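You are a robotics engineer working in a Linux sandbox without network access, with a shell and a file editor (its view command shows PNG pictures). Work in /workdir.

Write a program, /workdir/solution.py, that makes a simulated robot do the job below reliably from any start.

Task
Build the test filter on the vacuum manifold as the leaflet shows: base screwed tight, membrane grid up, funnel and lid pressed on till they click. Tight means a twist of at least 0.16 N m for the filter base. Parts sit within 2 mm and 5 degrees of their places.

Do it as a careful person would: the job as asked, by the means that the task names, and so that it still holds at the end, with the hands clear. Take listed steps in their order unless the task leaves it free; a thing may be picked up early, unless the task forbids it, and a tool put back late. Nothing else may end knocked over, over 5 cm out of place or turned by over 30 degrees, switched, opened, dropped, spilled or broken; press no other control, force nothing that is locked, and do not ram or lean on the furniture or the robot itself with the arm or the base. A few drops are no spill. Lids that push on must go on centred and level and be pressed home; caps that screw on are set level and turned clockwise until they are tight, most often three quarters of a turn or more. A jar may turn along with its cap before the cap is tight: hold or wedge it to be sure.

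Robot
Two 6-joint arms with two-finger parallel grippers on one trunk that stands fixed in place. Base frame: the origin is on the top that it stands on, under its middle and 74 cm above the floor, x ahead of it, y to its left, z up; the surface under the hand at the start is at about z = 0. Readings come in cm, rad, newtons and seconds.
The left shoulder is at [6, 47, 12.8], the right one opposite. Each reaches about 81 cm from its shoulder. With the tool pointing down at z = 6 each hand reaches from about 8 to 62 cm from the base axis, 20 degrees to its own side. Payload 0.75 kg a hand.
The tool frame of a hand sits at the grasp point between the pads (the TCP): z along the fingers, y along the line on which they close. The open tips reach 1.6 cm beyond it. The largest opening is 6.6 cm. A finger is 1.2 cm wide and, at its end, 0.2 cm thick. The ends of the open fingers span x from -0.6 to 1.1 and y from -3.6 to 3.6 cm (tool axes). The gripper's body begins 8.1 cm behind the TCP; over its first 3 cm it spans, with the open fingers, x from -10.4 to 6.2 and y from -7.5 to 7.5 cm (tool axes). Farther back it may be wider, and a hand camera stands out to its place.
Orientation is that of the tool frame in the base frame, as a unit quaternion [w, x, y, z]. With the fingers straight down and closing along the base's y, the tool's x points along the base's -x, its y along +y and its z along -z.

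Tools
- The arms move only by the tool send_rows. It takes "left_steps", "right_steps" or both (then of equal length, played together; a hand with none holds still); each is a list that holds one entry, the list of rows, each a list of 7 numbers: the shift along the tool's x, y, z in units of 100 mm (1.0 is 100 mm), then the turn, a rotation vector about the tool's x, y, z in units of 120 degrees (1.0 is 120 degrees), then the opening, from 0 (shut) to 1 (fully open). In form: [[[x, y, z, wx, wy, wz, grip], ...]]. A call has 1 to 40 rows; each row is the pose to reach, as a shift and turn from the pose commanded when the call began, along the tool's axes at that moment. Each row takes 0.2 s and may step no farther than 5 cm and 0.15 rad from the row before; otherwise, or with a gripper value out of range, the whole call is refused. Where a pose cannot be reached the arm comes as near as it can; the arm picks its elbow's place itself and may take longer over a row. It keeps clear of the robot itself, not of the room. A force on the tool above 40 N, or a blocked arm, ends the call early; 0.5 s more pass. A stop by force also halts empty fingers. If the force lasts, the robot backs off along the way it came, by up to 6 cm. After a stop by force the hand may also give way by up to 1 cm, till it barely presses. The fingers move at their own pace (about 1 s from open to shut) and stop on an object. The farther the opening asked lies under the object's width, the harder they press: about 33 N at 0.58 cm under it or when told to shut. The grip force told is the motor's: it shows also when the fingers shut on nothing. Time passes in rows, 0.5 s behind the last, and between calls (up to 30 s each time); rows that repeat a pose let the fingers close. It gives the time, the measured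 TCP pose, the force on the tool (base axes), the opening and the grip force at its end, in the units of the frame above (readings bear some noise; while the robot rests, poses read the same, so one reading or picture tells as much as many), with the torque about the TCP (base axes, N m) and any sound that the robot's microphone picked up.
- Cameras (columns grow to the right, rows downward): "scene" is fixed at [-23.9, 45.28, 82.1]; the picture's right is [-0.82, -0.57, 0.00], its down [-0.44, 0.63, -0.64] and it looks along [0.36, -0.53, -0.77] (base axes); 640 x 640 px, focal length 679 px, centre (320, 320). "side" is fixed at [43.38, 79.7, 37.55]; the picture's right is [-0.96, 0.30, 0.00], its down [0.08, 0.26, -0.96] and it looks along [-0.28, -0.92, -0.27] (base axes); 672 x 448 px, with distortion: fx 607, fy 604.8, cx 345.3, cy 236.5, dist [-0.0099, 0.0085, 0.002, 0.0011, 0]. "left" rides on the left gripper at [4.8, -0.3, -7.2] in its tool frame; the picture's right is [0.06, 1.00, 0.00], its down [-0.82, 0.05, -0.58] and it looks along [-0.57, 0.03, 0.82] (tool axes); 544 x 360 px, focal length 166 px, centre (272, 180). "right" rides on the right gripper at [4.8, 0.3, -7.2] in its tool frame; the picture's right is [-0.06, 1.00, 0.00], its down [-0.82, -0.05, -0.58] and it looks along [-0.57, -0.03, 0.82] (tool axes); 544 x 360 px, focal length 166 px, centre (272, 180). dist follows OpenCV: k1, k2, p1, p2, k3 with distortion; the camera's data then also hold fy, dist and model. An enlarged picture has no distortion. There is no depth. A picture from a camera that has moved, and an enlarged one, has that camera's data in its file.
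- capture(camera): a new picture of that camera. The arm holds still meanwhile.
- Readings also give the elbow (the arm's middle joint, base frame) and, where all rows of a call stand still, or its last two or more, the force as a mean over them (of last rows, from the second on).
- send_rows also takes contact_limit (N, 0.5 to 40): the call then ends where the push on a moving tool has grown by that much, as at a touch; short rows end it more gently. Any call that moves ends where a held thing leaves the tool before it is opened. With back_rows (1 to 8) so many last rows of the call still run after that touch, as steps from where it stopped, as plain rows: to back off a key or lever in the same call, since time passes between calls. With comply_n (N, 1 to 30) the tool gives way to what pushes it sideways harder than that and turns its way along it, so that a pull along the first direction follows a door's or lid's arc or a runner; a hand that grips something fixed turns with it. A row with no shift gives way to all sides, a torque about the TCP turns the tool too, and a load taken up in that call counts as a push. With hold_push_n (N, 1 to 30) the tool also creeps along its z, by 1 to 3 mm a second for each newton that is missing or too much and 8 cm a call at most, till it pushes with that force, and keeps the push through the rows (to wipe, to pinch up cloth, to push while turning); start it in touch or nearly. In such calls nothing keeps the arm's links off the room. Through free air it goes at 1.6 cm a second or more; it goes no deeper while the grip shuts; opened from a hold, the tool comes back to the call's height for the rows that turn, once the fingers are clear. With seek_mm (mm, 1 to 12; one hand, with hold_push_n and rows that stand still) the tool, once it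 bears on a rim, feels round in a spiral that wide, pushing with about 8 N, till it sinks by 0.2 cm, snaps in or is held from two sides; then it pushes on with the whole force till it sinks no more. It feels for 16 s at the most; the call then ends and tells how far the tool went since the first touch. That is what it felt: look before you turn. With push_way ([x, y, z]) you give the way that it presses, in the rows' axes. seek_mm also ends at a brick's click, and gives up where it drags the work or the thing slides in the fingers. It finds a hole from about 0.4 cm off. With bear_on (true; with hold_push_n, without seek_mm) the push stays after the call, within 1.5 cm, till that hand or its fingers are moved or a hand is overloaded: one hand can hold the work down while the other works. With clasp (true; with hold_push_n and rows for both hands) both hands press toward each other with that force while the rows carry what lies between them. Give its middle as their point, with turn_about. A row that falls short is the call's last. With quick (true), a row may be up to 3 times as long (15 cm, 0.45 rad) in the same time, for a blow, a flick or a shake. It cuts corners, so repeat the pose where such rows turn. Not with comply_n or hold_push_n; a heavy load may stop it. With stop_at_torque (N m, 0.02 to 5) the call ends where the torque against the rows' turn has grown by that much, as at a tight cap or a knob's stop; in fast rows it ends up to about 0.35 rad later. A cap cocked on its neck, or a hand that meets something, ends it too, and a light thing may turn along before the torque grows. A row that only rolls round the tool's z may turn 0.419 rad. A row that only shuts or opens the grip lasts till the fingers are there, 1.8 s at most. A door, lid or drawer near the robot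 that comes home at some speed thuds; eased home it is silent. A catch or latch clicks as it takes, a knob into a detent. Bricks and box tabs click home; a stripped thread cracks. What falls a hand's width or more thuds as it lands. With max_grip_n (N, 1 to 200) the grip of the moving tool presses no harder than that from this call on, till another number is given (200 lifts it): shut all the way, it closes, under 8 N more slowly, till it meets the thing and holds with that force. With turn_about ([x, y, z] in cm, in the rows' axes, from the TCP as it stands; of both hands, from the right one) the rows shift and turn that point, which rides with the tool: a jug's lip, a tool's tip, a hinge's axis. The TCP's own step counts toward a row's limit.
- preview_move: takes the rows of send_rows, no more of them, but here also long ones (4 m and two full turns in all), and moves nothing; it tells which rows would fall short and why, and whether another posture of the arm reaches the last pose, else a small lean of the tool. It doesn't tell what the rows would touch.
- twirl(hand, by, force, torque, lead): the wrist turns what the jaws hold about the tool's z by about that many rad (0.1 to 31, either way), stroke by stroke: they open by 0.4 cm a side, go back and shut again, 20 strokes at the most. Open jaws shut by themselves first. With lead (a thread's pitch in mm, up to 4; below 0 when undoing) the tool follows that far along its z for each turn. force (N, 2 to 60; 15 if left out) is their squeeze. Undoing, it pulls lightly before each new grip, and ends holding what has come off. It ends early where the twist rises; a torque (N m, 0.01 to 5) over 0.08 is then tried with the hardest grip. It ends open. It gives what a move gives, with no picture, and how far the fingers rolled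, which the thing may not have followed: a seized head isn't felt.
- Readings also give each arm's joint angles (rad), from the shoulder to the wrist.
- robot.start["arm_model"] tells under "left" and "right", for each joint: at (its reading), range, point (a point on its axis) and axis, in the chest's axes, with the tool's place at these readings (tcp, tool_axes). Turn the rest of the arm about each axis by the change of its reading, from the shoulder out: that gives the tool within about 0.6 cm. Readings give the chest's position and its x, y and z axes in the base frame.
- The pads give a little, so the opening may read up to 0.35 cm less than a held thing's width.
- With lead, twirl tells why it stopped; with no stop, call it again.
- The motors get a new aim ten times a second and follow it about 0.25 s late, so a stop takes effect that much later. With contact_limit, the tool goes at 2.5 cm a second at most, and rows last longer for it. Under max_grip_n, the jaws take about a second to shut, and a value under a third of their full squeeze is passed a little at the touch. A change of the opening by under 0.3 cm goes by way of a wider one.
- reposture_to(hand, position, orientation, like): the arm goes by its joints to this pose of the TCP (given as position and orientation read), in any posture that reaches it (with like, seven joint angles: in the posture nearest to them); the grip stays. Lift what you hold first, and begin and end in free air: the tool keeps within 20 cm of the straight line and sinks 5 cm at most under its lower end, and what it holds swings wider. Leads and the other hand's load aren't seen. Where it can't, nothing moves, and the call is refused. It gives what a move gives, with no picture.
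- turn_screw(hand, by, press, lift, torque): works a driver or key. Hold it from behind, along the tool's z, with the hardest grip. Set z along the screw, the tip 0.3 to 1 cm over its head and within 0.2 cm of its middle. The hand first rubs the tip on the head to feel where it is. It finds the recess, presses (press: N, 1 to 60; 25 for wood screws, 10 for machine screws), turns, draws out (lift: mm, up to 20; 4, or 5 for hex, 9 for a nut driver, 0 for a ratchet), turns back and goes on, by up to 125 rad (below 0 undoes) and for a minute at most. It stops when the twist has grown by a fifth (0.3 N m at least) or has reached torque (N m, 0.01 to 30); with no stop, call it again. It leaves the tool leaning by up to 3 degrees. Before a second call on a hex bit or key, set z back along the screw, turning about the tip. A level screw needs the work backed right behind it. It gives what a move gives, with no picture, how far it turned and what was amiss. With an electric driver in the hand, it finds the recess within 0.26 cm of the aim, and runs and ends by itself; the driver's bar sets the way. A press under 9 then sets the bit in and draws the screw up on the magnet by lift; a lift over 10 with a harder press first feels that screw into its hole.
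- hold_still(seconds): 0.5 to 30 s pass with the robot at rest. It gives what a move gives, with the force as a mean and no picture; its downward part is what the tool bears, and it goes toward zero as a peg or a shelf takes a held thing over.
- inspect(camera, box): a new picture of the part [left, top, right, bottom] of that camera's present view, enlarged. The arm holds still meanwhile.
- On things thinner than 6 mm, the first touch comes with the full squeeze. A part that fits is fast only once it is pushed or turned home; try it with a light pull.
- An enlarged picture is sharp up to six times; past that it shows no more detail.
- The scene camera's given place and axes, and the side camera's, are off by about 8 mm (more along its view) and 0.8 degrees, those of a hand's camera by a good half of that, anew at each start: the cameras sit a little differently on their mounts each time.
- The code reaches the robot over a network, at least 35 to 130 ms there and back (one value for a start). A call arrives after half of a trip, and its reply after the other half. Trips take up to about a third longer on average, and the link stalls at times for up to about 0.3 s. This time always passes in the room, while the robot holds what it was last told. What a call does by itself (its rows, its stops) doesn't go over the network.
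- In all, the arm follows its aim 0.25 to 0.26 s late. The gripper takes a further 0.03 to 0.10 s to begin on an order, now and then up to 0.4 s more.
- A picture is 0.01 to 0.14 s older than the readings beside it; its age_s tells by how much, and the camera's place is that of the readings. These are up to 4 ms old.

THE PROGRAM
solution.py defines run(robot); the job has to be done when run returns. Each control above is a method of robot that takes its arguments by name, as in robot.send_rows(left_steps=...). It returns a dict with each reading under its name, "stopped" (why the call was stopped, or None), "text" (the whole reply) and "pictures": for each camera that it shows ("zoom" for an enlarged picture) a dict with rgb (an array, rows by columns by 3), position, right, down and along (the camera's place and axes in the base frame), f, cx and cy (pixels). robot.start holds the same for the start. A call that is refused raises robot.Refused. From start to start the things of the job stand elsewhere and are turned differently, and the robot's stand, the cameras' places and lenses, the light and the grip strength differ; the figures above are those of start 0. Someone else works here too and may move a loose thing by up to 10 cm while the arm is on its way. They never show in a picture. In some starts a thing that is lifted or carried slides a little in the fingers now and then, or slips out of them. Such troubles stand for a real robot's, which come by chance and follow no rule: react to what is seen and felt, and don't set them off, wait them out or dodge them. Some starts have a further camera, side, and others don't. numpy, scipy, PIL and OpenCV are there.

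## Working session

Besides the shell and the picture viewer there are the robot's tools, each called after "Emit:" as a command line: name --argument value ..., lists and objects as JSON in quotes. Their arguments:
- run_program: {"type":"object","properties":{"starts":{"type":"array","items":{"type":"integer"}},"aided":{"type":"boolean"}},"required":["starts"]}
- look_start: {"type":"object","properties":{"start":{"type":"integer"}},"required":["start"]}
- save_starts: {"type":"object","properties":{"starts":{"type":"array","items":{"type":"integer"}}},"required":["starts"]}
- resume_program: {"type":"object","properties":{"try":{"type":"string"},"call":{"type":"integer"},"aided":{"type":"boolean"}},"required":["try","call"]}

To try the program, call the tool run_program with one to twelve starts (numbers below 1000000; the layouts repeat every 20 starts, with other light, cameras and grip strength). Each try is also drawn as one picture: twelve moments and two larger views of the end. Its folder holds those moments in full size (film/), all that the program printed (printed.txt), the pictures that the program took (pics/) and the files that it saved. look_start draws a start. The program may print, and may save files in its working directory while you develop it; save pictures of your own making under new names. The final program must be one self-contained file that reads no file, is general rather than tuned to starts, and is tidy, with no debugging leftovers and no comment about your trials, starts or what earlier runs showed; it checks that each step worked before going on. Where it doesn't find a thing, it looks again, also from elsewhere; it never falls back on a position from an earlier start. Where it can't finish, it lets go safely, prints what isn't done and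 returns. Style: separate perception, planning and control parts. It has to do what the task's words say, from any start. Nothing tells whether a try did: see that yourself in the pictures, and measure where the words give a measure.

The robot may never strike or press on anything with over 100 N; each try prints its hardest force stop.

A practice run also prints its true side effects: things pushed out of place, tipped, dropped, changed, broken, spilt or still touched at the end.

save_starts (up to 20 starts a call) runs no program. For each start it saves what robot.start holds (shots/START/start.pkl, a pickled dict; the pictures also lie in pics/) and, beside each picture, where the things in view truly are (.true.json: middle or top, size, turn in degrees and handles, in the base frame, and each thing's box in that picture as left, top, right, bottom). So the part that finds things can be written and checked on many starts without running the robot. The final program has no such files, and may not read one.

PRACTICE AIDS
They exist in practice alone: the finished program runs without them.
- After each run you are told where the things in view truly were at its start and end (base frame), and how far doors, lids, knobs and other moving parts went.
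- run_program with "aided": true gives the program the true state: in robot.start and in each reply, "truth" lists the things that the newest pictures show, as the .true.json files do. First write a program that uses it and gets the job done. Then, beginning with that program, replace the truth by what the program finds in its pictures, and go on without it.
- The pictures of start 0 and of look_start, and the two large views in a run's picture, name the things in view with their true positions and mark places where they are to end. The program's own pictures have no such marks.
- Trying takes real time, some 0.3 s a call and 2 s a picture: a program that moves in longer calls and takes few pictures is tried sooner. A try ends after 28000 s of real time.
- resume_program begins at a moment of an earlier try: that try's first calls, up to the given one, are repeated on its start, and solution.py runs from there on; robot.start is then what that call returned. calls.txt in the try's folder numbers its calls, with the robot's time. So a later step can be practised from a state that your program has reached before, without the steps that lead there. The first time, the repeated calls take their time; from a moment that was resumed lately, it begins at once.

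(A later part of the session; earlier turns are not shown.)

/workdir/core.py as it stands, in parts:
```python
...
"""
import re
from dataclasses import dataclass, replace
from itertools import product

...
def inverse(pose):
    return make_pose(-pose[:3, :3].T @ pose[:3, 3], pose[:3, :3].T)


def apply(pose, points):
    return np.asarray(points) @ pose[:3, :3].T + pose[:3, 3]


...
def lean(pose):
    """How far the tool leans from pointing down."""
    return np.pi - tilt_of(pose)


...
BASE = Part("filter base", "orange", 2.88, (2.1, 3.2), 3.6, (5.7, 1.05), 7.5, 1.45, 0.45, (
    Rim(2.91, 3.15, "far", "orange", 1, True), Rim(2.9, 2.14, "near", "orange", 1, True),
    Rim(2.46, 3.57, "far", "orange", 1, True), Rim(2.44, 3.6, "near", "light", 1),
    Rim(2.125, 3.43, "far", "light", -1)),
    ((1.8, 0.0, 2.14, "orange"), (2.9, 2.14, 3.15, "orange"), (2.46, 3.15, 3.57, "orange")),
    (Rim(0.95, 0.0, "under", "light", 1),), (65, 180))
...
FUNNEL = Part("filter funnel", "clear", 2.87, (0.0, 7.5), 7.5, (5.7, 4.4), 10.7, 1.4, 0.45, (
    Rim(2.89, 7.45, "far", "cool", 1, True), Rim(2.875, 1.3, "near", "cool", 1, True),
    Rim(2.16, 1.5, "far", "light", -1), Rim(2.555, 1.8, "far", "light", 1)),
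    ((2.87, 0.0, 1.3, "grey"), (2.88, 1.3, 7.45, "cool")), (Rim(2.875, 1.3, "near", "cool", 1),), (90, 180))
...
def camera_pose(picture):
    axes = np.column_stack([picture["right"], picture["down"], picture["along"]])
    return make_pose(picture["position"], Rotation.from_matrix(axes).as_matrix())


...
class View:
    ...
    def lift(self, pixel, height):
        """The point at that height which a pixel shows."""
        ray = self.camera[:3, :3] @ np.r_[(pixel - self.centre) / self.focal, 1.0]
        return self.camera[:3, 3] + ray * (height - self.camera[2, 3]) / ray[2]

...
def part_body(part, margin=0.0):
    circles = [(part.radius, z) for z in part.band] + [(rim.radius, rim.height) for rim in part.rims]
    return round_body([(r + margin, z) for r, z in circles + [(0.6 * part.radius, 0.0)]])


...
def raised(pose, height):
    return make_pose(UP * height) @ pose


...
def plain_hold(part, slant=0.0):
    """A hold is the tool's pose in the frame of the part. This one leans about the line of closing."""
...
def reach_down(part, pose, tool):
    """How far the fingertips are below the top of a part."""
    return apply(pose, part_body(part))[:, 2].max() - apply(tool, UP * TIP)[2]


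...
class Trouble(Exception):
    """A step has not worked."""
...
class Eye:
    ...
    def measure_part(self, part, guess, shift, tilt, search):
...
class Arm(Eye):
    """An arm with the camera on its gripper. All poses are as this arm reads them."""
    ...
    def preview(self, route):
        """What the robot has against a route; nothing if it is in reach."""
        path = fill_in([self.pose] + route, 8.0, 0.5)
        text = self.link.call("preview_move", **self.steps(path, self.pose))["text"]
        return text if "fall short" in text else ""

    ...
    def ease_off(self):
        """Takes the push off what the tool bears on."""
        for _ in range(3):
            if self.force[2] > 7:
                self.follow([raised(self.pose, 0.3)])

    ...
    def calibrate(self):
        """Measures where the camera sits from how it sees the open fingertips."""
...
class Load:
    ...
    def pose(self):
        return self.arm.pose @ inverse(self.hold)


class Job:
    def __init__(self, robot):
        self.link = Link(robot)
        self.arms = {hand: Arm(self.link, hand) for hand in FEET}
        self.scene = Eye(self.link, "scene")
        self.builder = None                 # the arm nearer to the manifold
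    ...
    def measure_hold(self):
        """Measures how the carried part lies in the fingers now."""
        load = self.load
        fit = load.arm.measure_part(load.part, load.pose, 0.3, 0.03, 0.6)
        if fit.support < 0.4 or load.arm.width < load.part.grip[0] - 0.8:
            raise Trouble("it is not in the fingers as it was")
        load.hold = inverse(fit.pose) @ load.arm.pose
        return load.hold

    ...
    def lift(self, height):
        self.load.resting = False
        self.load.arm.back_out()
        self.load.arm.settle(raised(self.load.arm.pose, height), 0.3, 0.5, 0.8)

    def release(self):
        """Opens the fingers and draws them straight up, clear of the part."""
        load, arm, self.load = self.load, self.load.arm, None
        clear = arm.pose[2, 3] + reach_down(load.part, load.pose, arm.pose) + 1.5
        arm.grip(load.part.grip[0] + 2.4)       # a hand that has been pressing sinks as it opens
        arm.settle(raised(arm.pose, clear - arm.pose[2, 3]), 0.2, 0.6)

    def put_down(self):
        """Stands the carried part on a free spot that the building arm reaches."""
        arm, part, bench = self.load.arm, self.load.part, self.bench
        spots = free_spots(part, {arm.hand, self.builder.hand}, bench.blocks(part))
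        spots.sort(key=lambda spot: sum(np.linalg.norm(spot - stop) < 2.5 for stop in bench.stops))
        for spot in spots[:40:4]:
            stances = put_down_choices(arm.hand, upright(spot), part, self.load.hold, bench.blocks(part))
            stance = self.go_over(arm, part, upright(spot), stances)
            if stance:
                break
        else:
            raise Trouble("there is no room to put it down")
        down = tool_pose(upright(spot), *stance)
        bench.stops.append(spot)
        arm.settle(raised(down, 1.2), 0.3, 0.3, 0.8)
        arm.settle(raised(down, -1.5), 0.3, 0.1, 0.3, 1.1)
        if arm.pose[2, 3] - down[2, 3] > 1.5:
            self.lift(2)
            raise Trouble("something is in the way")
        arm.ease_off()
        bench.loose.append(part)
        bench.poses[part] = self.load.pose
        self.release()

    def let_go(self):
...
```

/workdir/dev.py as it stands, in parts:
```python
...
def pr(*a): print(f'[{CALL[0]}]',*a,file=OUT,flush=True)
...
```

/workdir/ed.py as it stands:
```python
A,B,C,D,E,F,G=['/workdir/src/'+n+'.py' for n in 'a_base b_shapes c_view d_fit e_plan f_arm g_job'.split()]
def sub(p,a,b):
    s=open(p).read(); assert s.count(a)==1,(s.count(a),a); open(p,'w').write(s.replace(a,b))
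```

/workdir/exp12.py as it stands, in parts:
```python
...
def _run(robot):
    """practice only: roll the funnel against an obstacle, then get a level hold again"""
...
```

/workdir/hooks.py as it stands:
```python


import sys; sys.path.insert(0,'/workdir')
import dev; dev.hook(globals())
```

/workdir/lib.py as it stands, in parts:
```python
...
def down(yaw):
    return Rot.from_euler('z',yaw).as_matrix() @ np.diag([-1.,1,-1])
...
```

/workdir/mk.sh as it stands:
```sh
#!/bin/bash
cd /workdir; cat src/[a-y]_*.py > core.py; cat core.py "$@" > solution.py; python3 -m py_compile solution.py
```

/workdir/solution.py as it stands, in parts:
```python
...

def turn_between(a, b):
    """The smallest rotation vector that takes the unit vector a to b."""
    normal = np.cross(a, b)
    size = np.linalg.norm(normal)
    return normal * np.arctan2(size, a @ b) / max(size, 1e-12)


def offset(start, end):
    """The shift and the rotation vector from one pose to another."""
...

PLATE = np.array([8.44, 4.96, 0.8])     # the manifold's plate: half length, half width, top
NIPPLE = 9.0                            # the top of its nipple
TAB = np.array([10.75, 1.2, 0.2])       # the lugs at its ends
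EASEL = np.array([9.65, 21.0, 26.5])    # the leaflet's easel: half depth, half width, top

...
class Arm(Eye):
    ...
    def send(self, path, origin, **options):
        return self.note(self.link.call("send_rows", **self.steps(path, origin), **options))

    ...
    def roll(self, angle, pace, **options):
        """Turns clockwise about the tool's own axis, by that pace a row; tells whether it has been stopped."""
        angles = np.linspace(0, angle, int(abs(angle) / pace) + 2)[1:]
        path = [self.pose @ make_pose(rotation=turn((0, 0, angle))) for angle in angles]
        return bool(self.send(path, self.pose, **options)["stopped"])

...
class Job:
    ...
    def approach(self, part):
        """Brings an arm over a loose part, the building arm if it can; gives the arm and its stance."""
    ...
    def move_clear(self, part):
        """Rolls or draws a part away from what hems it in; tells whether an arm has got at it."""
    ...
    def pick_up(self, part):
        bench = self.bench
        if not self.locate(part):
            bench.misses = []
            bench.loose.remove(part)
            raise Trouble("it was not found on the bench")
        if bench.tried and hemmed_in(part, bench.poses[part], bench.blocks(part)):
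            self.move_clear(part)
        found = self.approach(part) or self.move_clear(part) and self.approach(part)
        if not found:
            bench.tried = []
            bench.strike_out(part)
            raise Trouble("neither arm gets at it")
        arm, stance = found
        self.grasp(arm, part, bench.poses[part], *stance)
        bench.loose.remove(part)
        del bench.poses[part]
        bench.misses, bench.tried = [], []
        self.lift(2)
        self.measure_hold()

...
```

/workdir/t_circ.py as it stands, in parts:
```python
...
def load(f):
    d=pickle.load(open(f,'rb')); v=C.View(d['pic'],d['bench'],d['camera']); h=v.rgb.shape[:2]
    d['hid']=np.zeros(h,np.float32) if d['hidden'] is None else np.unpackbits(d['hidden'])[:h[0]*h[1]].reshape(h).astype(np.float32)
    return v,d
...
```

```bash
cd /workdir && grep -n "\.roll(" src/*.py | grep -v np.roll; python3 - <<'E'
from ed import *
tb='''def turn_between(a, b):
    """The smallest rotation vector that takes the unit vector a to b."""
    normal = np.cross(a, b)
    size = np.linalg.norm(normal)
    return normal * np.arctan2(size, a @ b) / max(size, 1e-12)


'''
sub(A,tb,'')
s=open('hooks.py').read(); open('hooks.py','w').write('\n'+tb+s)
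sub(F,'''by that pace a row; tells whether it has been stopped."""''','''by that pace a row."""''')
sub(F,'''        return bool(self.send(path, self.pose, **options)["stopped"])''','''        self.send(path, self.pose, **options)''')
sub(G,'''self.approach(part) or self.move_clear(part) and self.approach(part)''','''self.approach(part) or (self.move_clear(part) and self.approach(part))''')
sub(B,'''half width, top


# One finger''','''half width, top

# One finger''')
E
./mk.sh && cp solution.py final_v7.py && mkdir -p tmp/src_v7 && cp src/*.py tmp/src_v7/ && (cd /tmp/sm && python3 -c "import runpy; runpy.run_path('/workdir/solution.py'); print('loads')"); diff final_v6.py final_v7.py; awk 'length>120' solution.py
```

```text
src/g_job.py:376:            arm.roll(yaw_of(arm.pose) - yaw, 0.2, stop_at_torque=TIGHT)
src/g_job.py:386:        arm.roll(2 * way * SWING, 0.07, stop_at_torque=TIGHT if way > 0 else 3 * TIGHT)
src/g_job.py:391:        self.builder.roll(SWING, 0.07, stop_at_torque=TIGHT)
loads
48,54d47
< def turn_between(a, b):
<     """The smallest rotation vector that takes the unit vector a to b."""
<     normal = np.cross(a, b)
<     size = np.linalg.norm(normal)
<     return normal * np.arctan2(size, a @ b) / max(size, 1e-12)
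< 
< 
160d152
< 
1119c1111
<         """Turns clockwise about the tool's own axis, by that pace a row; tells whether it has been stopped."""
---
>         """Turns clockwise about the tool's own axis, by that pace a row."""
1122c1114
<         return bool(self.send(path, self.pose, **options)["stopped"])
---
>         self.send(path, self.pose, **options)
1408c1400
<         found = self.approach(part) or self.move_clear(part) and self.approach(part)
---
>         found = self.approach(part) or (self.move_clear(part) and self.approach(part))
```

Emit:
run_program --starts '[392,393,394,395,396,397,398,399,400,401,402,403]'

```text
start 392: the program ran to its end; ended at 717 s after 777 calls; force stops 0; side effects: none; picture: runs/072_start392/film.png
truly, at the start (base frame, cm): support disc middle [31.0, 9.1, 0.5], turned 149.0 degrees; membrane ring middle [25.3, 23.0, 0.5], turned -76.0 degrees; filter base middle [22.5, 13.5, 1.8], turned 134.0 degrees; filter funnel middle [16.4, -8.6, 3.8], turned 64.0 degrees; vented lid middle [14.3, -21.5, 1.3], turned -28.0 degrees
truly, at the end (base frame, cm): support disc middle [12.0, 5.0, 11.2], turned -155.0 degrees; membrane ring middle [12.0, 5.0, 11.6], turned -6.0 degrees; filter base middle [12.0, 5.0, 9.3], turned -159.0 degrees; filter funnel middle [12.0, 5.0, 14.5], turned 110.0 degrees; vented lid middle [12.0, 5.0, 18.8], turned 32.0 degrees
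membrane ring: it is not seen clearly
The filter is built.

start 393: the program ran to its end; ended at 502 s after 539 calls; force stops 0; side effects: none; picture: runs/072_start393/film.png
truly, at the start (base frame, cm): support disc middle [7.8, 7.1, 0.5], turned 143.0 degrees; membrane ring middle [28.8, 4.2, 0.5], turned -121.0 degrees; filter base middle [14.0, -9.1, 1.8], turned -40.0 degrees; filter funnel middle [26.6, 22.9, 3.8], turned -30.0 degrees; vented lid middle [19.3, 41.7, 1.3], turned -4.0 degrees; leaflet middle [46.4, -2.0, 13.3], turned -96.0 degrees
truly, at the end (base frame, cm): support disc middle [18.0, 5.0, 11.2], turned 110.0 degrees; membrane ring middle [18.0, 5.0, 11.6], turned -75.0 degrees; filter base middle [18.0, 5.0, 9.3], turned -177.0 degrees; filter funnel middle [18.0, 5.0, 14.5], turned 19.0 degrees; vented lid middle [18.0, 5.0, 18.8], turned 15.0 degrees
The filter is built.

start 394: the program ran to its end; ended at 787 s after 887 calls; force stops 0; side effects: none; picture: runs/072_start394/film.png
truly, at the start (base frame, cm): support disc middle [10.3, 6.3, 0.5], turned 103.0 degrees; membrane ring middle [18.9, -41.1, 0.5], turned -3.0 degrees; filter base middle [25.1, -23.9, 1.8], turned -106.0 degrees; filter funnel middle [11.9, 24.0, 3.8], turned -71.0 degrees; vented lid middle [22.7, 10.4, 1.3], turned -148.0 degrees; leaflet middle [46.3, -11.5, 13.3], turned -87.0 degrees
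truly, at the end (base frame, cm): support disc middle [18.0, -5.0, 11.2], turned 108.0 degrees; membrane ring middle [18.0, -5.0, 11.6], turned -19.0 degrees; filter base middle [18.0, -5.0, 9.3], turned -154.0 degrees; filter funnel middle [18.0, -5.0, 14.5], turned -120.0 degrees; vented lid middle [18.0, -5.0, 18.8], turned 79.0 degrees; leaflet middle [46.3, -11.5, 13.3], turned -87.0 degrees
The filter is built.

start 395: the program ran to its end; ended at 715 s after 745 calls; force stops 0; side effects: none; picture: runs/072_start395/film.png
truly, at the start (base frame, cm): support disc middle [19.9, 12.5, 0.5], turned 85.0 degrees; membrane ring middle [9.0, -8.5, 0.5], turned -27.0 degrees; filter base middle [17.2, -22.2, 1.8], turned 120.0 degrees; filter funnel middle [0.4, 29.7, 3.8], turned -39.0 degrees; vented lid middle [8.9, 12.8, 1.3], turned -94.0 degrees; leaflet middle [43.3, 7.0, 13.3], turned -79.0 degrees
truly, at the end (base frame, cm): support disc middle [18.0, -5.0, 11.2], turned 68.0 degrees; membrane ring middle [18.0, -5.0, 11.6], turned -11.0 degrees; filter base middle [18.0, -5.0, 9.3], turned 53.0 degrees; filter funnel middle [18.0, -5.0, 14.5], turned -142.0 degrees; vented lid middle [18.0, -5.0, 18.8], turned 159.0 degrees
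The filter is built.

start 396: the program ran to its end; ended at 808 s after 891 calls; force stops 0; side effects: none; picture: runs/072_start396/film.png
truly, at the start (base frame, cm): support disc middle [28.0, 10.9, 0.5], turned 34.0 degrees; membrane ring middle [18.6, -24.1, 0.5], turned 106.0 degrees; filter base middle [27.0, -33.6, 1.8], turned 145.0 degrees; filter funnel middle [7.0, -11.0, 3.8], turned -91.0 degrees; vented lid middle [11.2, 9.9, 1.3], turned 48.0 degrees; leaflet middle [43.9, -14.9, 13.3], turned -86.0 degrees
truly, at the end (base frame, cm): support disc middle [18.0, -5.0, 11.2], turned 7.0 degrees; membrane ring middle [18.0, -5.0, 11.6], turned 46.0 degrees; filter base middle [18.0, -5.0, 9.3], turned 102.0 degrees; filter funnel middle [18.0, -5.0, 14.5], turned 82.0 degrees; vented lid middle [18.0, -5.0, 18.8], turned -52.0 degrees; leaflet middle [43.9, -14.9, 13.3], turned -86.0 degrees
filter funnel: stopped in row 8 (right hand): the held thing left the tool; the commanded pose is now the measured one
The filter is built.

start 397: the program ran to its end; ended at 721 s after 809 calls; force stops 0; side effects: none; picture: runs/072_start397/film.png
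truly, at the start (base frame, cm): support disc middle [26.0, 5.1, 0.5], turned -139.0 degrees; membrane ring middle [24.0, 13.6, 0.5], turned -40.0 degrees; filter base middle [4.7, 12.4, 1.8], turned 89.0 degrees; filter funnel middle [20.2, -19.2, 3.8], turned -136.0 degrees; vented lid middle [20.2, -8.8, 1.3], turned 90.0 degrees
truly, at the end (base frame, cm): support disc middle [12.0, 5.0, 11.2], turned -57.0 degrees; membrane ring middle [12.0, 5.0, 11.6], turned 22.0 degrees; filter base middle [12.0, 5.0, 9.3], turned 111.0 degrees; filter funnel middle [12.0, 5.0, 14.5], turned -69.0 degrees; vented lid middle [12.0, 5.0, 18.8], turned -174.0 degrees
The filter is built.

start 398: the program ran to its end; ended at 836 s after 956 calls; force stops 0; side effects: test funnel is still touched; picture: runs/072_start398/film.png
truly, at the start (base frame, cm): support disc middle [9.2, -0.7, 0.5], turned 115.0 degrees; membrane ring middle [14.5, -35.0, 0.5], turned -112.0 degrees; filter base middle [2.3, -14.4, 1.8], turned -175.0 degrees; filter funnel middle [13.9, 19.0, 3.8], turned -79.0 degrees; vented lid middle [35.8, 28.6, 1.3], turned -179.0 degrees; leaflet middle [36.4, -1.8, 13.3], turned -99.0 degrees
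truly, at the end (base frame, cm): support disc middle [18.0, -5.0, 11.2], turned 126.0 degrees; membrane ring middle [18.0, -5.0, 11.6], turned -168.0 degrees; filter base middle [18.0, -5.0, 9.3], turned 120.0 degrees; filter funnel middle [7.5, -6.4, 5.3], turned -100.0 degrees; vented lid middle [35.8, 28.6, 1.3], turned -179.0 degrees; leaflet middle [36.4, -1.8, 13.3], turned -99.0 degrees
support disc: stopped in row 20 (right hand): the held thing left the tool; the commanded pose is now the measured one
support disc: it is not where it was seen
filter funnel: something is in the way
filter funnel: something is in the way
filter funnel: something is in the way
filter funnel: something is in the way
filter funnel: something is in the way
filter funnel: something is in the way
filter funnel: something is in the way
filter funnel: something is in the way
filter funnel: something is in the way
Stopped: the filter funnel could not be fitted.
Stopped: something is in the way.
Not done: filter funnel, vented lid.

start 399: the program ran to its end; ended at 708 s after 767 calls; force stops 0; side effects: none; picture: runs/072_start399/film.png
truly, at the start (base frame, cm): support disc middle [5.0, -14.6, 0.5], turned 107.0 degrees; membrane ring middle [24.3, 10.7, 0.5], turned -101.0 degrees; filter base middle [15.3, 12.8, 1.8], turned -94.0 degrees; filter funnel middle [23.4, -4.0, 3.8], turned 62.0 degrees; vented lid middle [30.6, -34.7, 1.3], turned 159.0 degrees
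truly, at the end (base frame, cm): support disc middle [12.0, -5.0, 11.2], turned 103.0 degrees; membrane ring middle [12.1, -5.0, 11.6], turned -174.0 degrees; filter base middle [12.0, -5.0, 9.3], turned 136.0 degrees; filter funnel middle [12.0, -5.0, 14.5], turned -35.0 degrees; vented lid middle [12.0, -5.0, 18.8], turned 124.0 degrees
The filter is built.

start 400: the program ran to its end; ended at 688 s after 761 calls; force stops 0; side effects: none; picture: runs/072_start400/film.png
truly, at the start (base frame, cm): support disc middle [31.2, 22.0, 0.5], turned 89.0 degrees; membrane ring middle [16.1, -36.8, 0.5], turned -167.0 degrees; filter base middle [28.6, -19.3, 1.8], turned 140.0 degrees; filter funnel middle [28.5, 1.0, 3.8], turned 145.0 degrees; vented lid middle [10.1, 32.0, 1.3], turned 159.0 degrees; leaflet middle [51.2, -4.2, 13.3], turned -89.0 degrees
truly, at the end (base frame, cm): support disc middle [18.0, -5.0, 11.2], turned -56.0 degrees; membrane ring middle [18.0, -4.9, 11.6], turned 146.0 degrees; filter base middle [18.0, -5.0, 9.3], turned 86.0 degrees; filter funnel middle [18.0, -5.0, 14.5], turned 79.0 degrees; vented lid middle [18.0, -5.0, 18.8], turned 108.0 degrees
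The filter is built.

start 401: the program ran to its end; ended at 746 s after 838 calls; force stops 0; side effects: none; picture: runs/072_start401/film.png
truly, at the start (base frame, cm): support disc middle [32.0, 16.6, 0.5], turned -159.0 degrees; membrane ring middle [6.0, -33.7, 0.5], turned -25.0 degrees; filter base middle [1.5, -14.9, 1.8], turned -6.0 degrees; filter funnel middle [19.5, 15.7, 3.8], turned 66.0 degrees; vented lid middle [0.2, 23.3, 1.3], turned -119.0 degrees; leaflet middle [43.5, -14.8, 13.3], turned -103.0 degrees
truly, at the end (base frame, cm): support disc middle [18.0, -5.0, 11.2], turned 141.0 degrees; membrane ring middle [18.0, -5.0, 11.6], turned -68.0 degrees; filter base middle [18.0, -5.0, 9.3], turned -74.0 degrees; filter funnel middle [18.0, -5.0, 14.5], turned 9.0 degrees; vented lid middle [18.0, -5.0, 18.8], turned -140.0 degrees; leaflet middle [43.5, -14.8, 13.3], turned -103.0 degrees
The filter is built.

start 402: the program ran to its end; ended at 593 s after 663 calls; force stops 0; side effects: test funnel is still touched; picture: runs/072_start402/film.png
truly, at the start (base frame, cm): support disc middle [20.0, 6.1, 0.5], turned 104.0 degrees; membrane ring middle [8.5, 22.5, 0.5], turned 56.0 degrees; filter base middle [17.5, 21.3, 1.8], turned 28.0 degrees; filter funnel middle [7.7, -12.4, 3.8], turned -51.0 degrees; vented lid middle [22.4, -9.0, 1.3], turned 22.0 degrees
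truly, at the end (base frame, cm): support disc middle [12.0, 5.0, 11.2], turned -79.0 degrees; membrane ring middle [11.9, 5.0, 11.6], turned 95.0 degrees; filter base middle [12.0, 5.0, 9.3], turned 89.0 degrees; filter funnel middle [29.8, 14.4, 5.6], turned -37.0 degrees; vented lid middle [22.4, -9.0, 1.3], turned 22.0 degrees
filter base: it is not seen clearly
filter funnel: it is not in the fingers as it was
filter funnel: it is not in the fingers as it was
filter funnel: it is not in the fingers as it was
filter funnel: something is in the way
filter funnel: it is not in the fingers as it was
filter funnel: it is not in the fingers as it was
filter funnel: something is in the way
filter funnel: it is not in the fingers as it was
filter funnel: it is not in the fingers as it was
Stopped: the filter funnel could not be fitted.
Stopped: something is in the way.
Not done: filter funnel, vented lid.

start 403: the program ran to its end; ended at 626 s after 702 calls; force stops 0; side effects: none; picture: runs/072_start403/film.png
truly, at the start (base frame, cm): support disc middle [30.8, 11.8, 0.5], turned 0.0 degrees; membrane ring middle [12.6, -25.7, 0.5], turned 63.0 degrees; filter base middle [29.6, -10.3, 1.8], turned -116.0 degrees; filter funnel middle [9.5, 32.3, 3.8], turned 40.0 degrees; vented lid middle [0.6, 20.4, 1.3], turned -17.0 degrees; leaflet middle [48.9, -1.4, 13.3], turned -89.0 degrees
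truly, at the end (base frame, cm): support disc middle [18.0, 5.0, 11.2], turned 54.0 degrees; membrane ring middle [18.0, 5.0, 11.6], turned 115.0 degrees; filter base middle [18.0, 5.0, 9.3], turned -39.0 degrees; filter funnel middle [18.0, 5.0, 14.5], turned 116.0 degrees; vented lid middle [18.0, 5.0, 18.8], turned 83.0 degrees
The filter is built.
```

```bash
cd /workdir && cat > t_last.py <<'E'
import sys,glob,cv2,numpy as np
d,a,b,n=sys.argv[1],int(sys.argv[2]),int(sys.argv[3]),int(sys.argv[4])
num=lambda f:int(f.split('/')[-1].split('_')[0])
fs=[f for f in sorted(glob.glob(d+'/pics/*.png'),key=num) if a<=num(f)<=b]
print([num(f) for f in fs])
sel=[fs[int(i)] for i in np.linspace(0,len(fs)-1,min(n,len(fs)))]; t=[]
for f in sel:
    im=cv2.resize(cv2.imread(f),(320,212)); cv2.putText(im,f.split('/')[-1][:-4],(2,16),0,.55,(0,255,255),2); t.append(im)
t+=[0*t[0]]*(-len(t)%6)
cv2.imwrite(sys.argv[5],np.vstack([np.hstack(t[i:i+6]) for i in range(0,len(t),6)]))
E
head -3 runs/072_start398/calls.txt | cut -c1-200; python3 t_last.py runs/072_start398 640 1100 24 tmp/v.png;  python3 t_last.py runs/072_start402 480 1100 24 tmp/w.png
```

```text
1 1.0 s send_rows
2 3.2 s send_rows
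3 3.2 s capture
[640, 643, 651, 652, 653, 654, 655, 656, 667, 668, 671, 676, 680, 686, 709, 710, 711, 712, 716, 717, 720, 724, 728, 734, 737, 738, 739, 747, 748, 751, 752, 757, 758, 766, 767, 768, 769, 770, 771, 777, 778, 779, 780, 783, 788, 794, 799, 801, 807]
[484, 485, 486, 487, 488, 489, 490, 491, 492, 493, 494, 495, 496, 497, 498, 499, 505, 506, 507, 508, 513, 514, 515, 518, 522, 528, 535, 546, 551, 587, 588, 589, 590, 596, 597, 598, 601, 604, 613, 633, 639, 642, 643, 645, 647, 666, 667, 669, 688, 689, 691]
```

View /workdir/tmp/v.png

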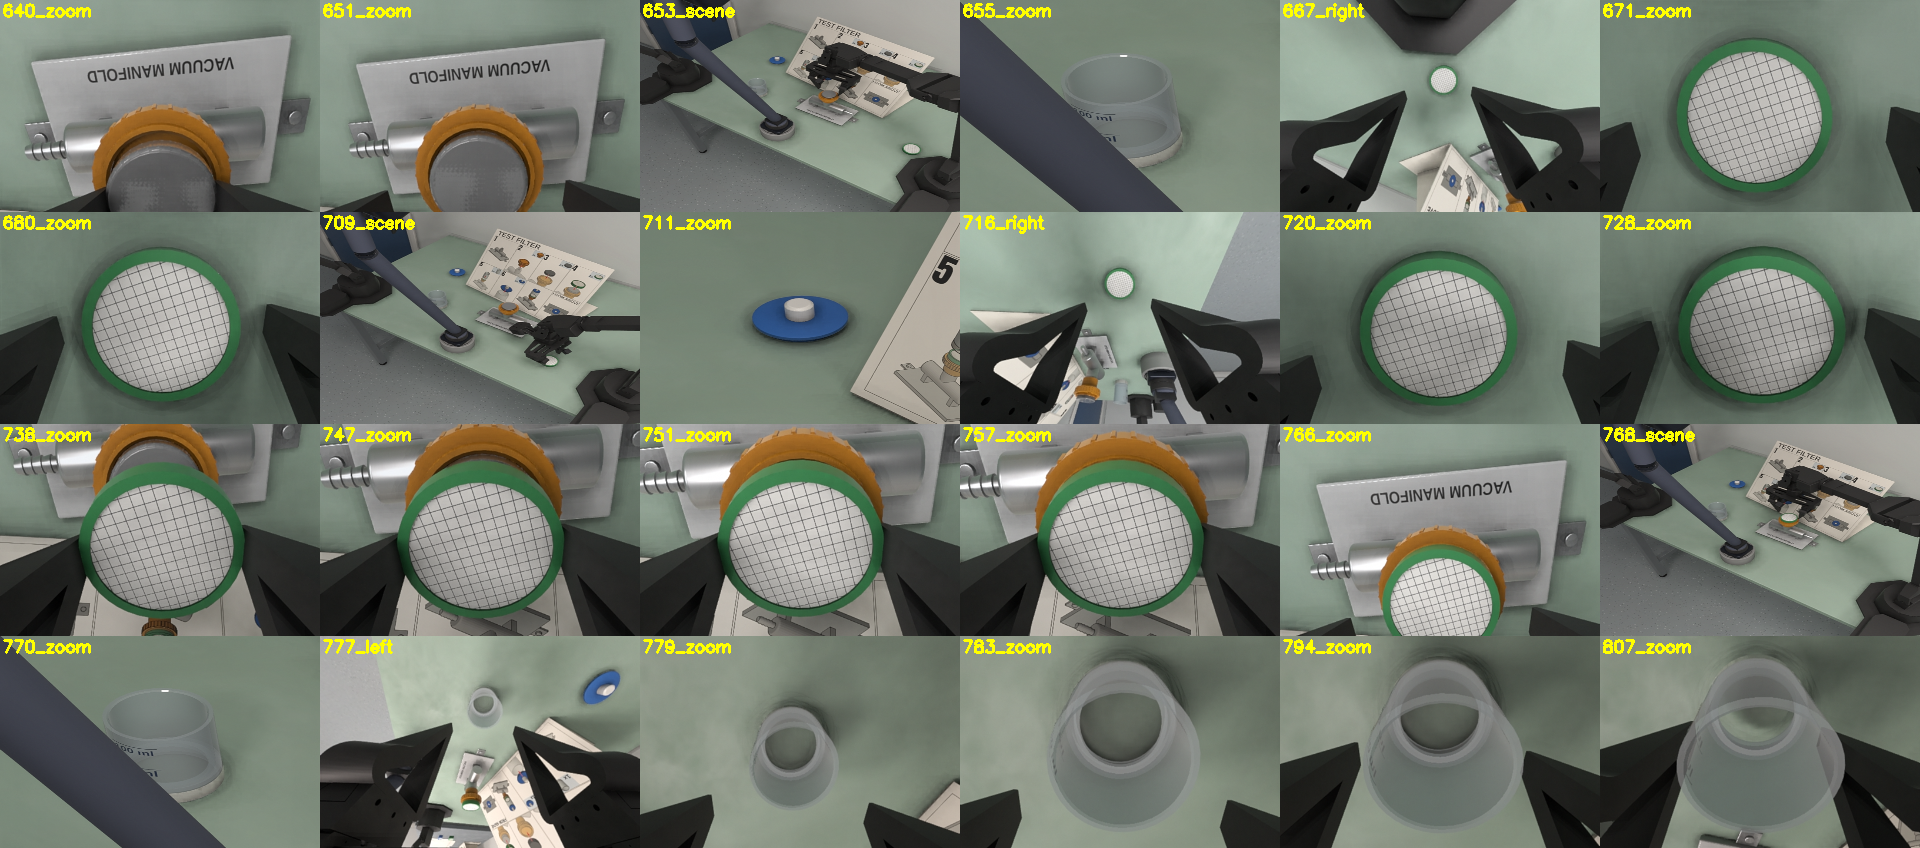

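View /workdir/tmp/w.png

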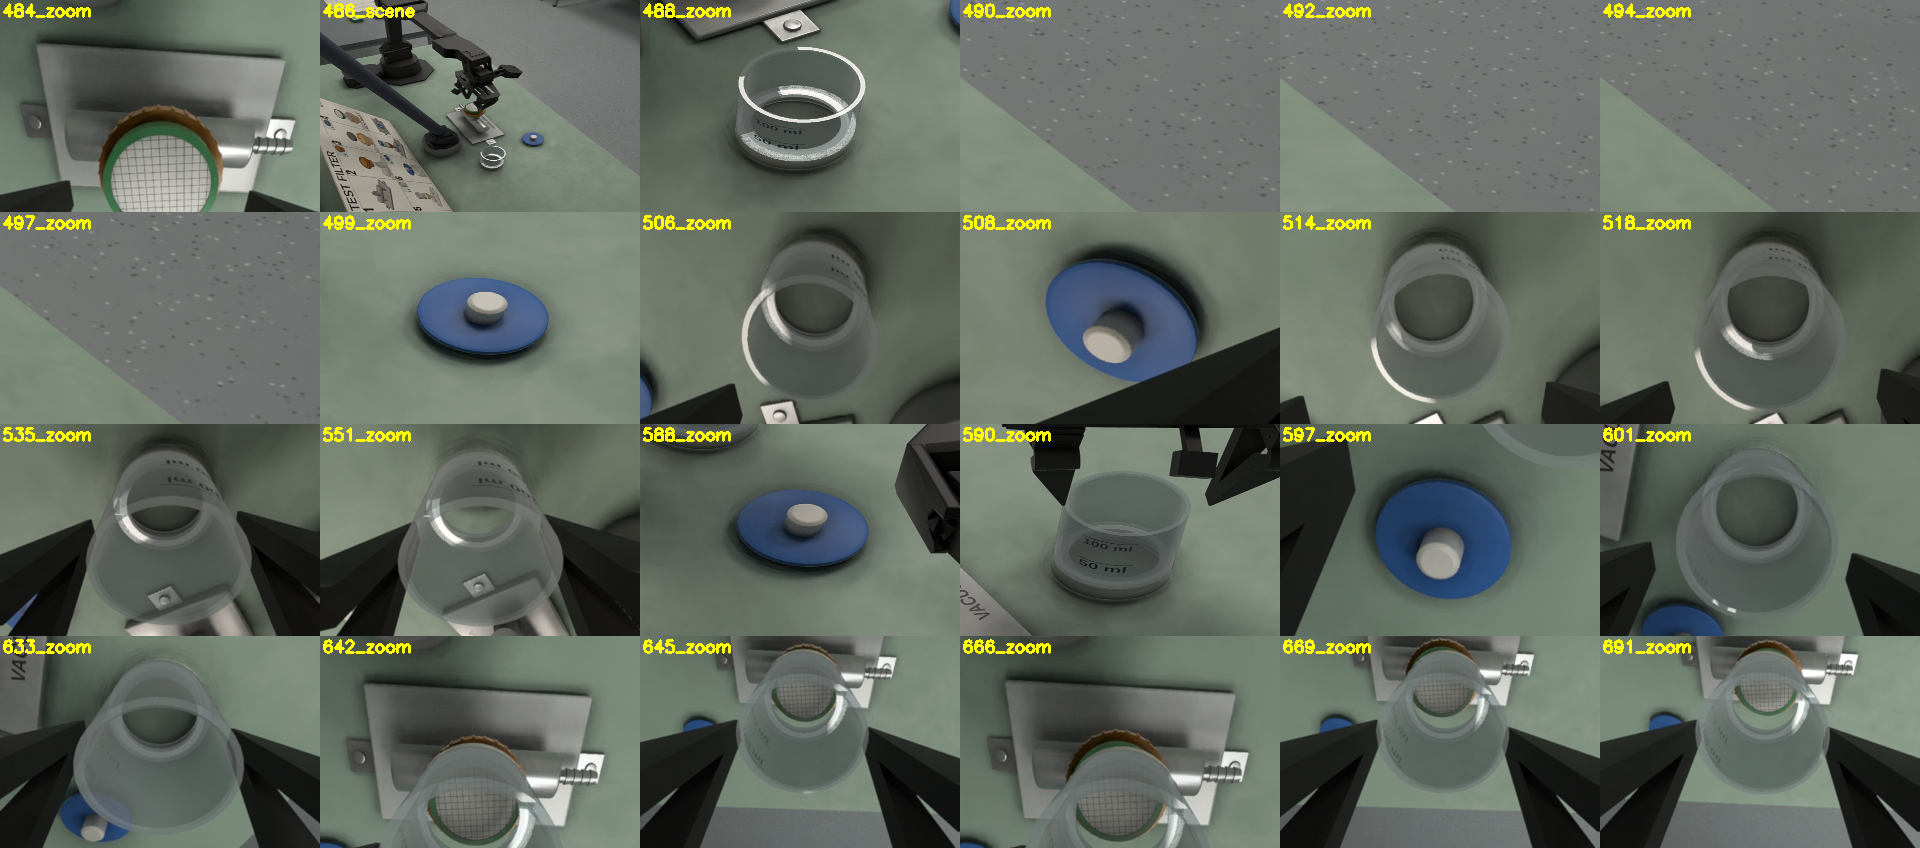

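Emit:
save_starts --starts '[398,402]'

```text
shots/398: start.pkl, pics/000_scene.true.json, pics/000_right.true.json, pics/000_left.true.json, pics/000_side.true.json
shots/402: start.pkl, pics/000_scene.true.json, pics/000_right.true.json, pics/000_left.true.json, pics/000_side.true.json
```

```bash
cd /workdir && ls runs/072_start402/pics | head -16 | tr '\n' ' '; cat runs/072_start402/pics/645_zoom.json; echo; tail -n +590 runs/072_start402/calls.txt | awk '{print $1,$4}' | tr '\n' ' ' | sed 's/send_rows/s/g; s/preview_move/p/g'; echo; tail -n +735 runs/072_start398/calls.txt | head -70| awk '{print $1,$4}' | tr '\n' ' ' | sed 's/send_rows/s/g; s/preview_move/p/g'
```

```text
000_left.json 000_left.png 000_right.json 000_right.png 000_scene.json 000_scene.png 000_side.json 000_side.png 003_left.json 003_left.png 004_zoom.json 004_zoom.png 009_right.json 009_right.png 010_zoom.json 010_zoom.png {"position": [7.07, 4.48, 28.36], "right": [-0.0604, 0.998, -0.0151], "down": [0.7988, 0.0575, 0.5989], "along": [0.5985, 0.0241, -0.8007], "f": 371.0, "cx": 284.3, "cy": 225.8, "age_s": 0.04}
590 s 591 s 592 s 593 s 594 inspect 595 s 596 s 597 s 598 s 599 s 600 inspect 601 p 602 s 603 inspect 604 inspect 605 s 606 inspect 607 s 608 inspect 609 s 610 p 611 s 612 s 613 s 614 s 615 s 616 s 617 s 618 s 619 s 620 s 621 s 622 s 623 s 624 p 625 s 626 inspect 627 inspect 628 s 629 inspect 630 s 631 p 632 s 633 s 634 s 635 s 636 s 637 s 638 s 639 s 640 s 641 s 642 s 643 s 644 s 645 p 646 s 647 inspect 648 inspect 649 s 650 inspect 651 s 652 p 653 s 654 s 655 s 656 s 657 s 658 s 659 s 660 s 661 s 662 s 663 s 
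735 s 736 capture 737 inspect 738 inspect 739 inspect 740 p 741 s 742 inspect 743 s 744 s 745 s 746 s 747 inspect 748 s 749 s 750 s 751 s 752 s 753 inspect 754 s 755 s 756 s 757 s 758 inspect 759 s 760 inspect 761 s 762 s 763 s 764 s 765 s 766 inspect 767 p 768 s 769 s 770 s 771 s 772 s 773 s 774 s 775 p 776 p 777 p 778 p 779 s 780 s 781 s 782 s 783 s 784 s 785 s 786 s 787 p 788 s 789 s 790 s 791 s 792 s 793 s 794 s 795 s 796 s 797 p 798 p 799 p 800 p 801 s 802 s 803 s 804 s 
```

```bash
cd /workdir && cat > t_slide.py <<'E'
import sys,glob,json,pickle,cv2,numpy as np
from core import *
np.set_printoptions(precision=2,suppress=True)
def pic(d,n):
    f=glob.glob(f'{d}/pics/{n:03d}_*.png')[0]; p=json.load(open(f[:-3]+'json')); p['rgb']=cv2.imread(f)[:,:,::-1].copy(); return p
class L:
    def __init__(s,st): s.start=st; s.q=[]
    def call(s,name,**k): p=s.q.pop(0); return {'pictures':{'zoom':p,k['camera']:p}}
def arm_of(d,start,hand):
    link=L(pickle.load(open(f'shots/{start}/start.pkl','rb'))); arm=Arm(link,hand); a=3 if hand=='left' else 9
    link.q=[pic(d,a),pic(d,a+1)]; print('cal',arm.calibrate()); return link,arm
if __name__=='__main__':
    d='runs/072_start402'; link,arm=arm_of(d,402,'left'); arm.width=5.6; out=[]
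    for n in (639,643,645,647,667,669,689,691):
        p=pic(d,n); arm.pose=camera_pose(p)@inverse(arm.mount); res=[]
        for slid in (0,1,2,3):
            link.q=[p]; g=raised(arm.pose@inverse(plain_hold(FUNNEL)),-slid); f=arm.measure_part(FUNNEL,g,0.3,0.03,0.6)
            res.append(f"{f.support:.2f}/{f.count} {(inverse(arm.pose)@f.pose)[:3,3]} t{np.degrees(lean(inverse(f.pose)@arm.pose)):.0f}")
        print(n,arm.pose[:3,3],'f',p['f'],*res,sep=' | ')
    print(inverse(plain_hold(FUNNEL))[:3,3])
E
python3 t_slide.py; python3 t_last.py runs/072_start402 633 1100 12 tmp/w.png
```

```text
cal True
639 | [23.64  1.18  8.17] | f | 366.9 | 0.63/153 [-0.14 -0.01  5.96] t0 | 0.64/154 [-0.14 -0.01  5.96] t0 | 0.63/153 [-0.14 -0.01  5.97] t0 | 0.17/40 [-0.16 -0.02  9.07] t0
643 | [11.95  4.56 21.32] | f | 371.0 | 0.28/68 [-0.1  -0.    7.71] t0 | 0.73/177 [-0.18 -0.    8.65] t0 | 0.74/178 [-0.18 -0.    8.64] t0 | 0.73/176 [-0.18 -0.    8.65] t0
645 | [11.95  4.58 21.32] | f | 371.0 | 0.31/75 [-0.05  0.04  7.71] t1 | 0.74/178 [-0.18 -0.    8.64] t0 | 0.74/179 [-0.18 -0.    8.64] t0 | 0.74/178 [-0.18 -0.    8.65] t0
647 | [11.94  4.59 21.33] | f | 371.0 | 0.28/68 [-0.05  0.04  7.72] t1 | 0.74/179 [-0.18 -0.    8.64] t0 | 0.75/181 [-0.18 -0.    8.64] t0 | 0.74/179 [-0.18 -0.    8.65] t0
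667 | [12.36  4.78 21.39] | f | 371.0 | 0.24/57 [-0.09  0.02  7.06] t0 | 0.72/173 [-0.24  0.12  8.64] t1 | 0.72/173 [-0.23  0.12  8.64] t1 | 0.72/173 [-0.24  0.12  8.64] t1
669 | [12.35  4.81 21.4 ] | f | 371.0 | 0.20/49 [-0.12  0.01  7.08] t0 | 0.73/175 [-0.23  0.12  8.63] t1 | 0.73/176 [-0.24  0.12  8.64] t1 | 0.72/174 [-0.24  0.12  8.64] t1
689 | [12.09  4.54 22.26] | f | 371.0 | 0.47/114 [-0.17  0.08  8.03] t1 | 0.72/174 [-0.26  0.12  8.51] t2 | 0.72/174 [-0.26  0.12  8.51] t2 | 0.72/174 [-0.26  0.12  8.52] t2
691 | [12.07  4.56 22.24] | f | 371.0 | 0.44/107 [-0.17  0.08  8.02] t0 | 0.72/173 [-0.26  0.12  8.51] t2 | 0.72/173 [-0.25  0.12  8.51] t2 | 0.69/167 [-0.26  0.11  8.52] t2
[0. 0. 6.]
[633, 639, 642, 643, 645, 647, 666, 667, 669, 688, 689, 691]
```

View /workdir/tmp/w.png

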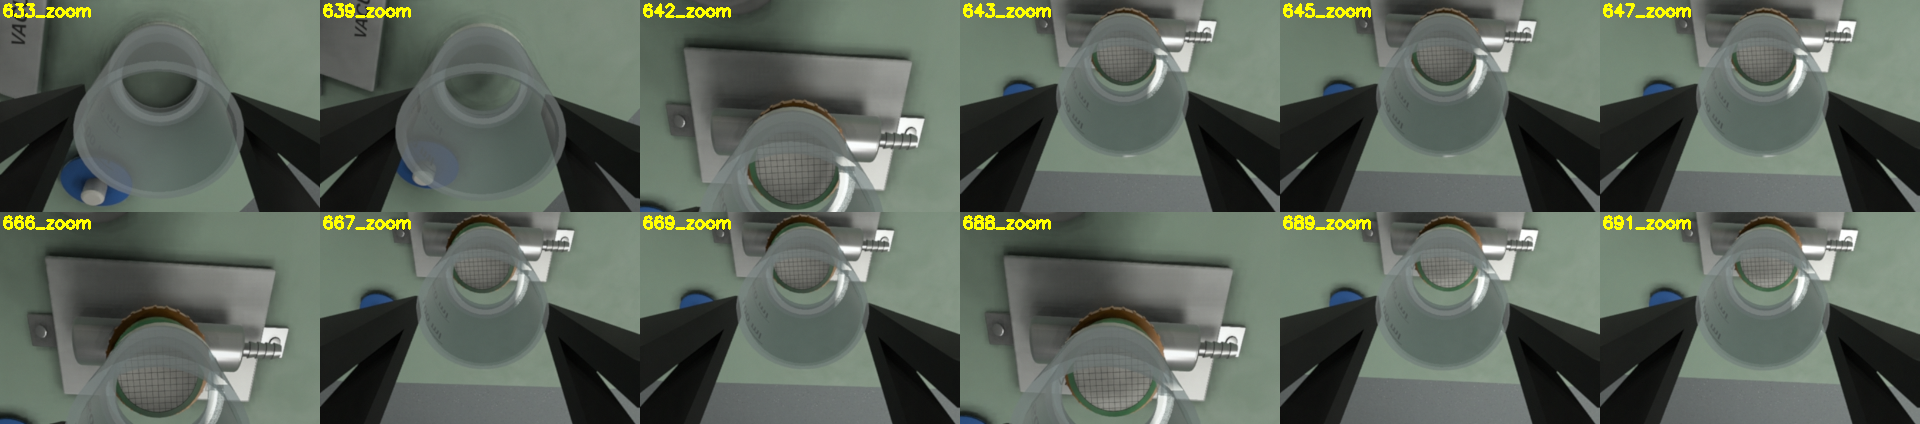

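```bash
cd /workdir && python3 - <<'E'
from ed import *
sub(A,'import re\n','import re\nfrom contextlib import suppress\n')
sub(G,'''        return self.arm.pose @ inverse(self.hold)

''','''        return self.arm.pose @ inverse(self.hold)

    @property
    def height(self):
        """How high its lowest point is above the bench."""
        return apply(self.pose, part_body(self.part))[:, 2].min()

''')
sub(G,'''        """Measures how the carried part lies in the fingers now."""
        load = self.load
        fit = load.arm.measure_part(load.part, load.pose, 0.3, 0.03, 0.6)
        if fit.support''','''        """Measures how the carried part lies in the fingers now. It may have slid down as far as their tips."""
        load, fits = self.load, []
        for slide in np.arange(0, max(reach_down(load.part, load.pose, load.arm.pose), 1), 1.4):
            if all(fit.support < 0.6 for fit in fits):
                fits.append(load.arm.measure_part(load.part, raised(load.pose, -slide), 0.3, 0.03, 0.6))
        fit = max(fits, key=lambda fit: fit.support)
        if fit.support''')
sub(G,'''    def put_down(self):
        """Stands the carried part on a free spot that the building arm reaches."""
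''','''    def lower_to_bench(self):
        """Lowers the carried part over a free spot that the building arm reaches, till it bears on something."""
''')
sub(G,'''        if arm.pose[2, 3] - down[2, 3] > 1.5:
            self.lift(2)
            raise Trouble("something is in the way")
        arm.ease_off()
        bench.loose.append(part)
        bench.poses[part] = self.load.pose
        self.release()
''','''        if self.load.height > 1.5:
            with suppress(Trouble):
                self.measure_hold()

    def put_down(self):
        """Puts the carried part on the bench. If it stops short at two spots, it hangs lower than it seems."""
        load = self.load
        self.lower_to_bench()
        if load.height > 1.5:
            self.lift(2)
            self.lower_to_bench()
        load.arm.ease_off()
        self.bench.loose.append(load.part)
        self.bench.poses[load.part] = load.pose
        self.release()
''')
E
cat > exp19.py <<'E'

import sys; sys.path.insert(0,"/workdir")
import dev
_pick=Job.pick_up; _grasp=Job.grasp; S=dict(n=0,slide=0,rng=None,count={})
def _g(self,arm,part,pose,yaw,hold):
    return _grasp(self,arm,part,pose,yaw,raised(hold,S['slide']))
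def _p(self,part):
    """practice only: grip a part shallowly, but leave the program believing in the plain hold"""
    k=S['count'][part]=S['count'].get(part,0)+1
    S['slide']=s={FUNNEL:S['rng'].uniform(1.9,2.7)*(k<=2),BASE:S['rng'].uniform(1.0,1.6)*(k<=2)}.get(part,0)
    try: _pick(self,part)
    finally: S['slide']=0
    if s:
        self.lift(s*0.5); self.load.hold=raised(self.load.hold,-s); print('(shallow',part.name,self.load.arm.hand,round(s,1),')',end=' '); dev.pr('SHALLOW',s)
Job.grasp=_g; Job.pick_up=_p; _run=run
def run(robot):
    S['rng']=np.random.default_rng(int(abs(robot.start['pictures']['scene']['position'][0])*100))
    try: _run(robot)
    except Exception as e: print('CRASH',repr(e)); import traceback; traceback.print_exc(file=dev.OUT)
E
./mk.sh exp19.py hooks.py; awk 'length>120' core.py
```

```text
(no output)
```

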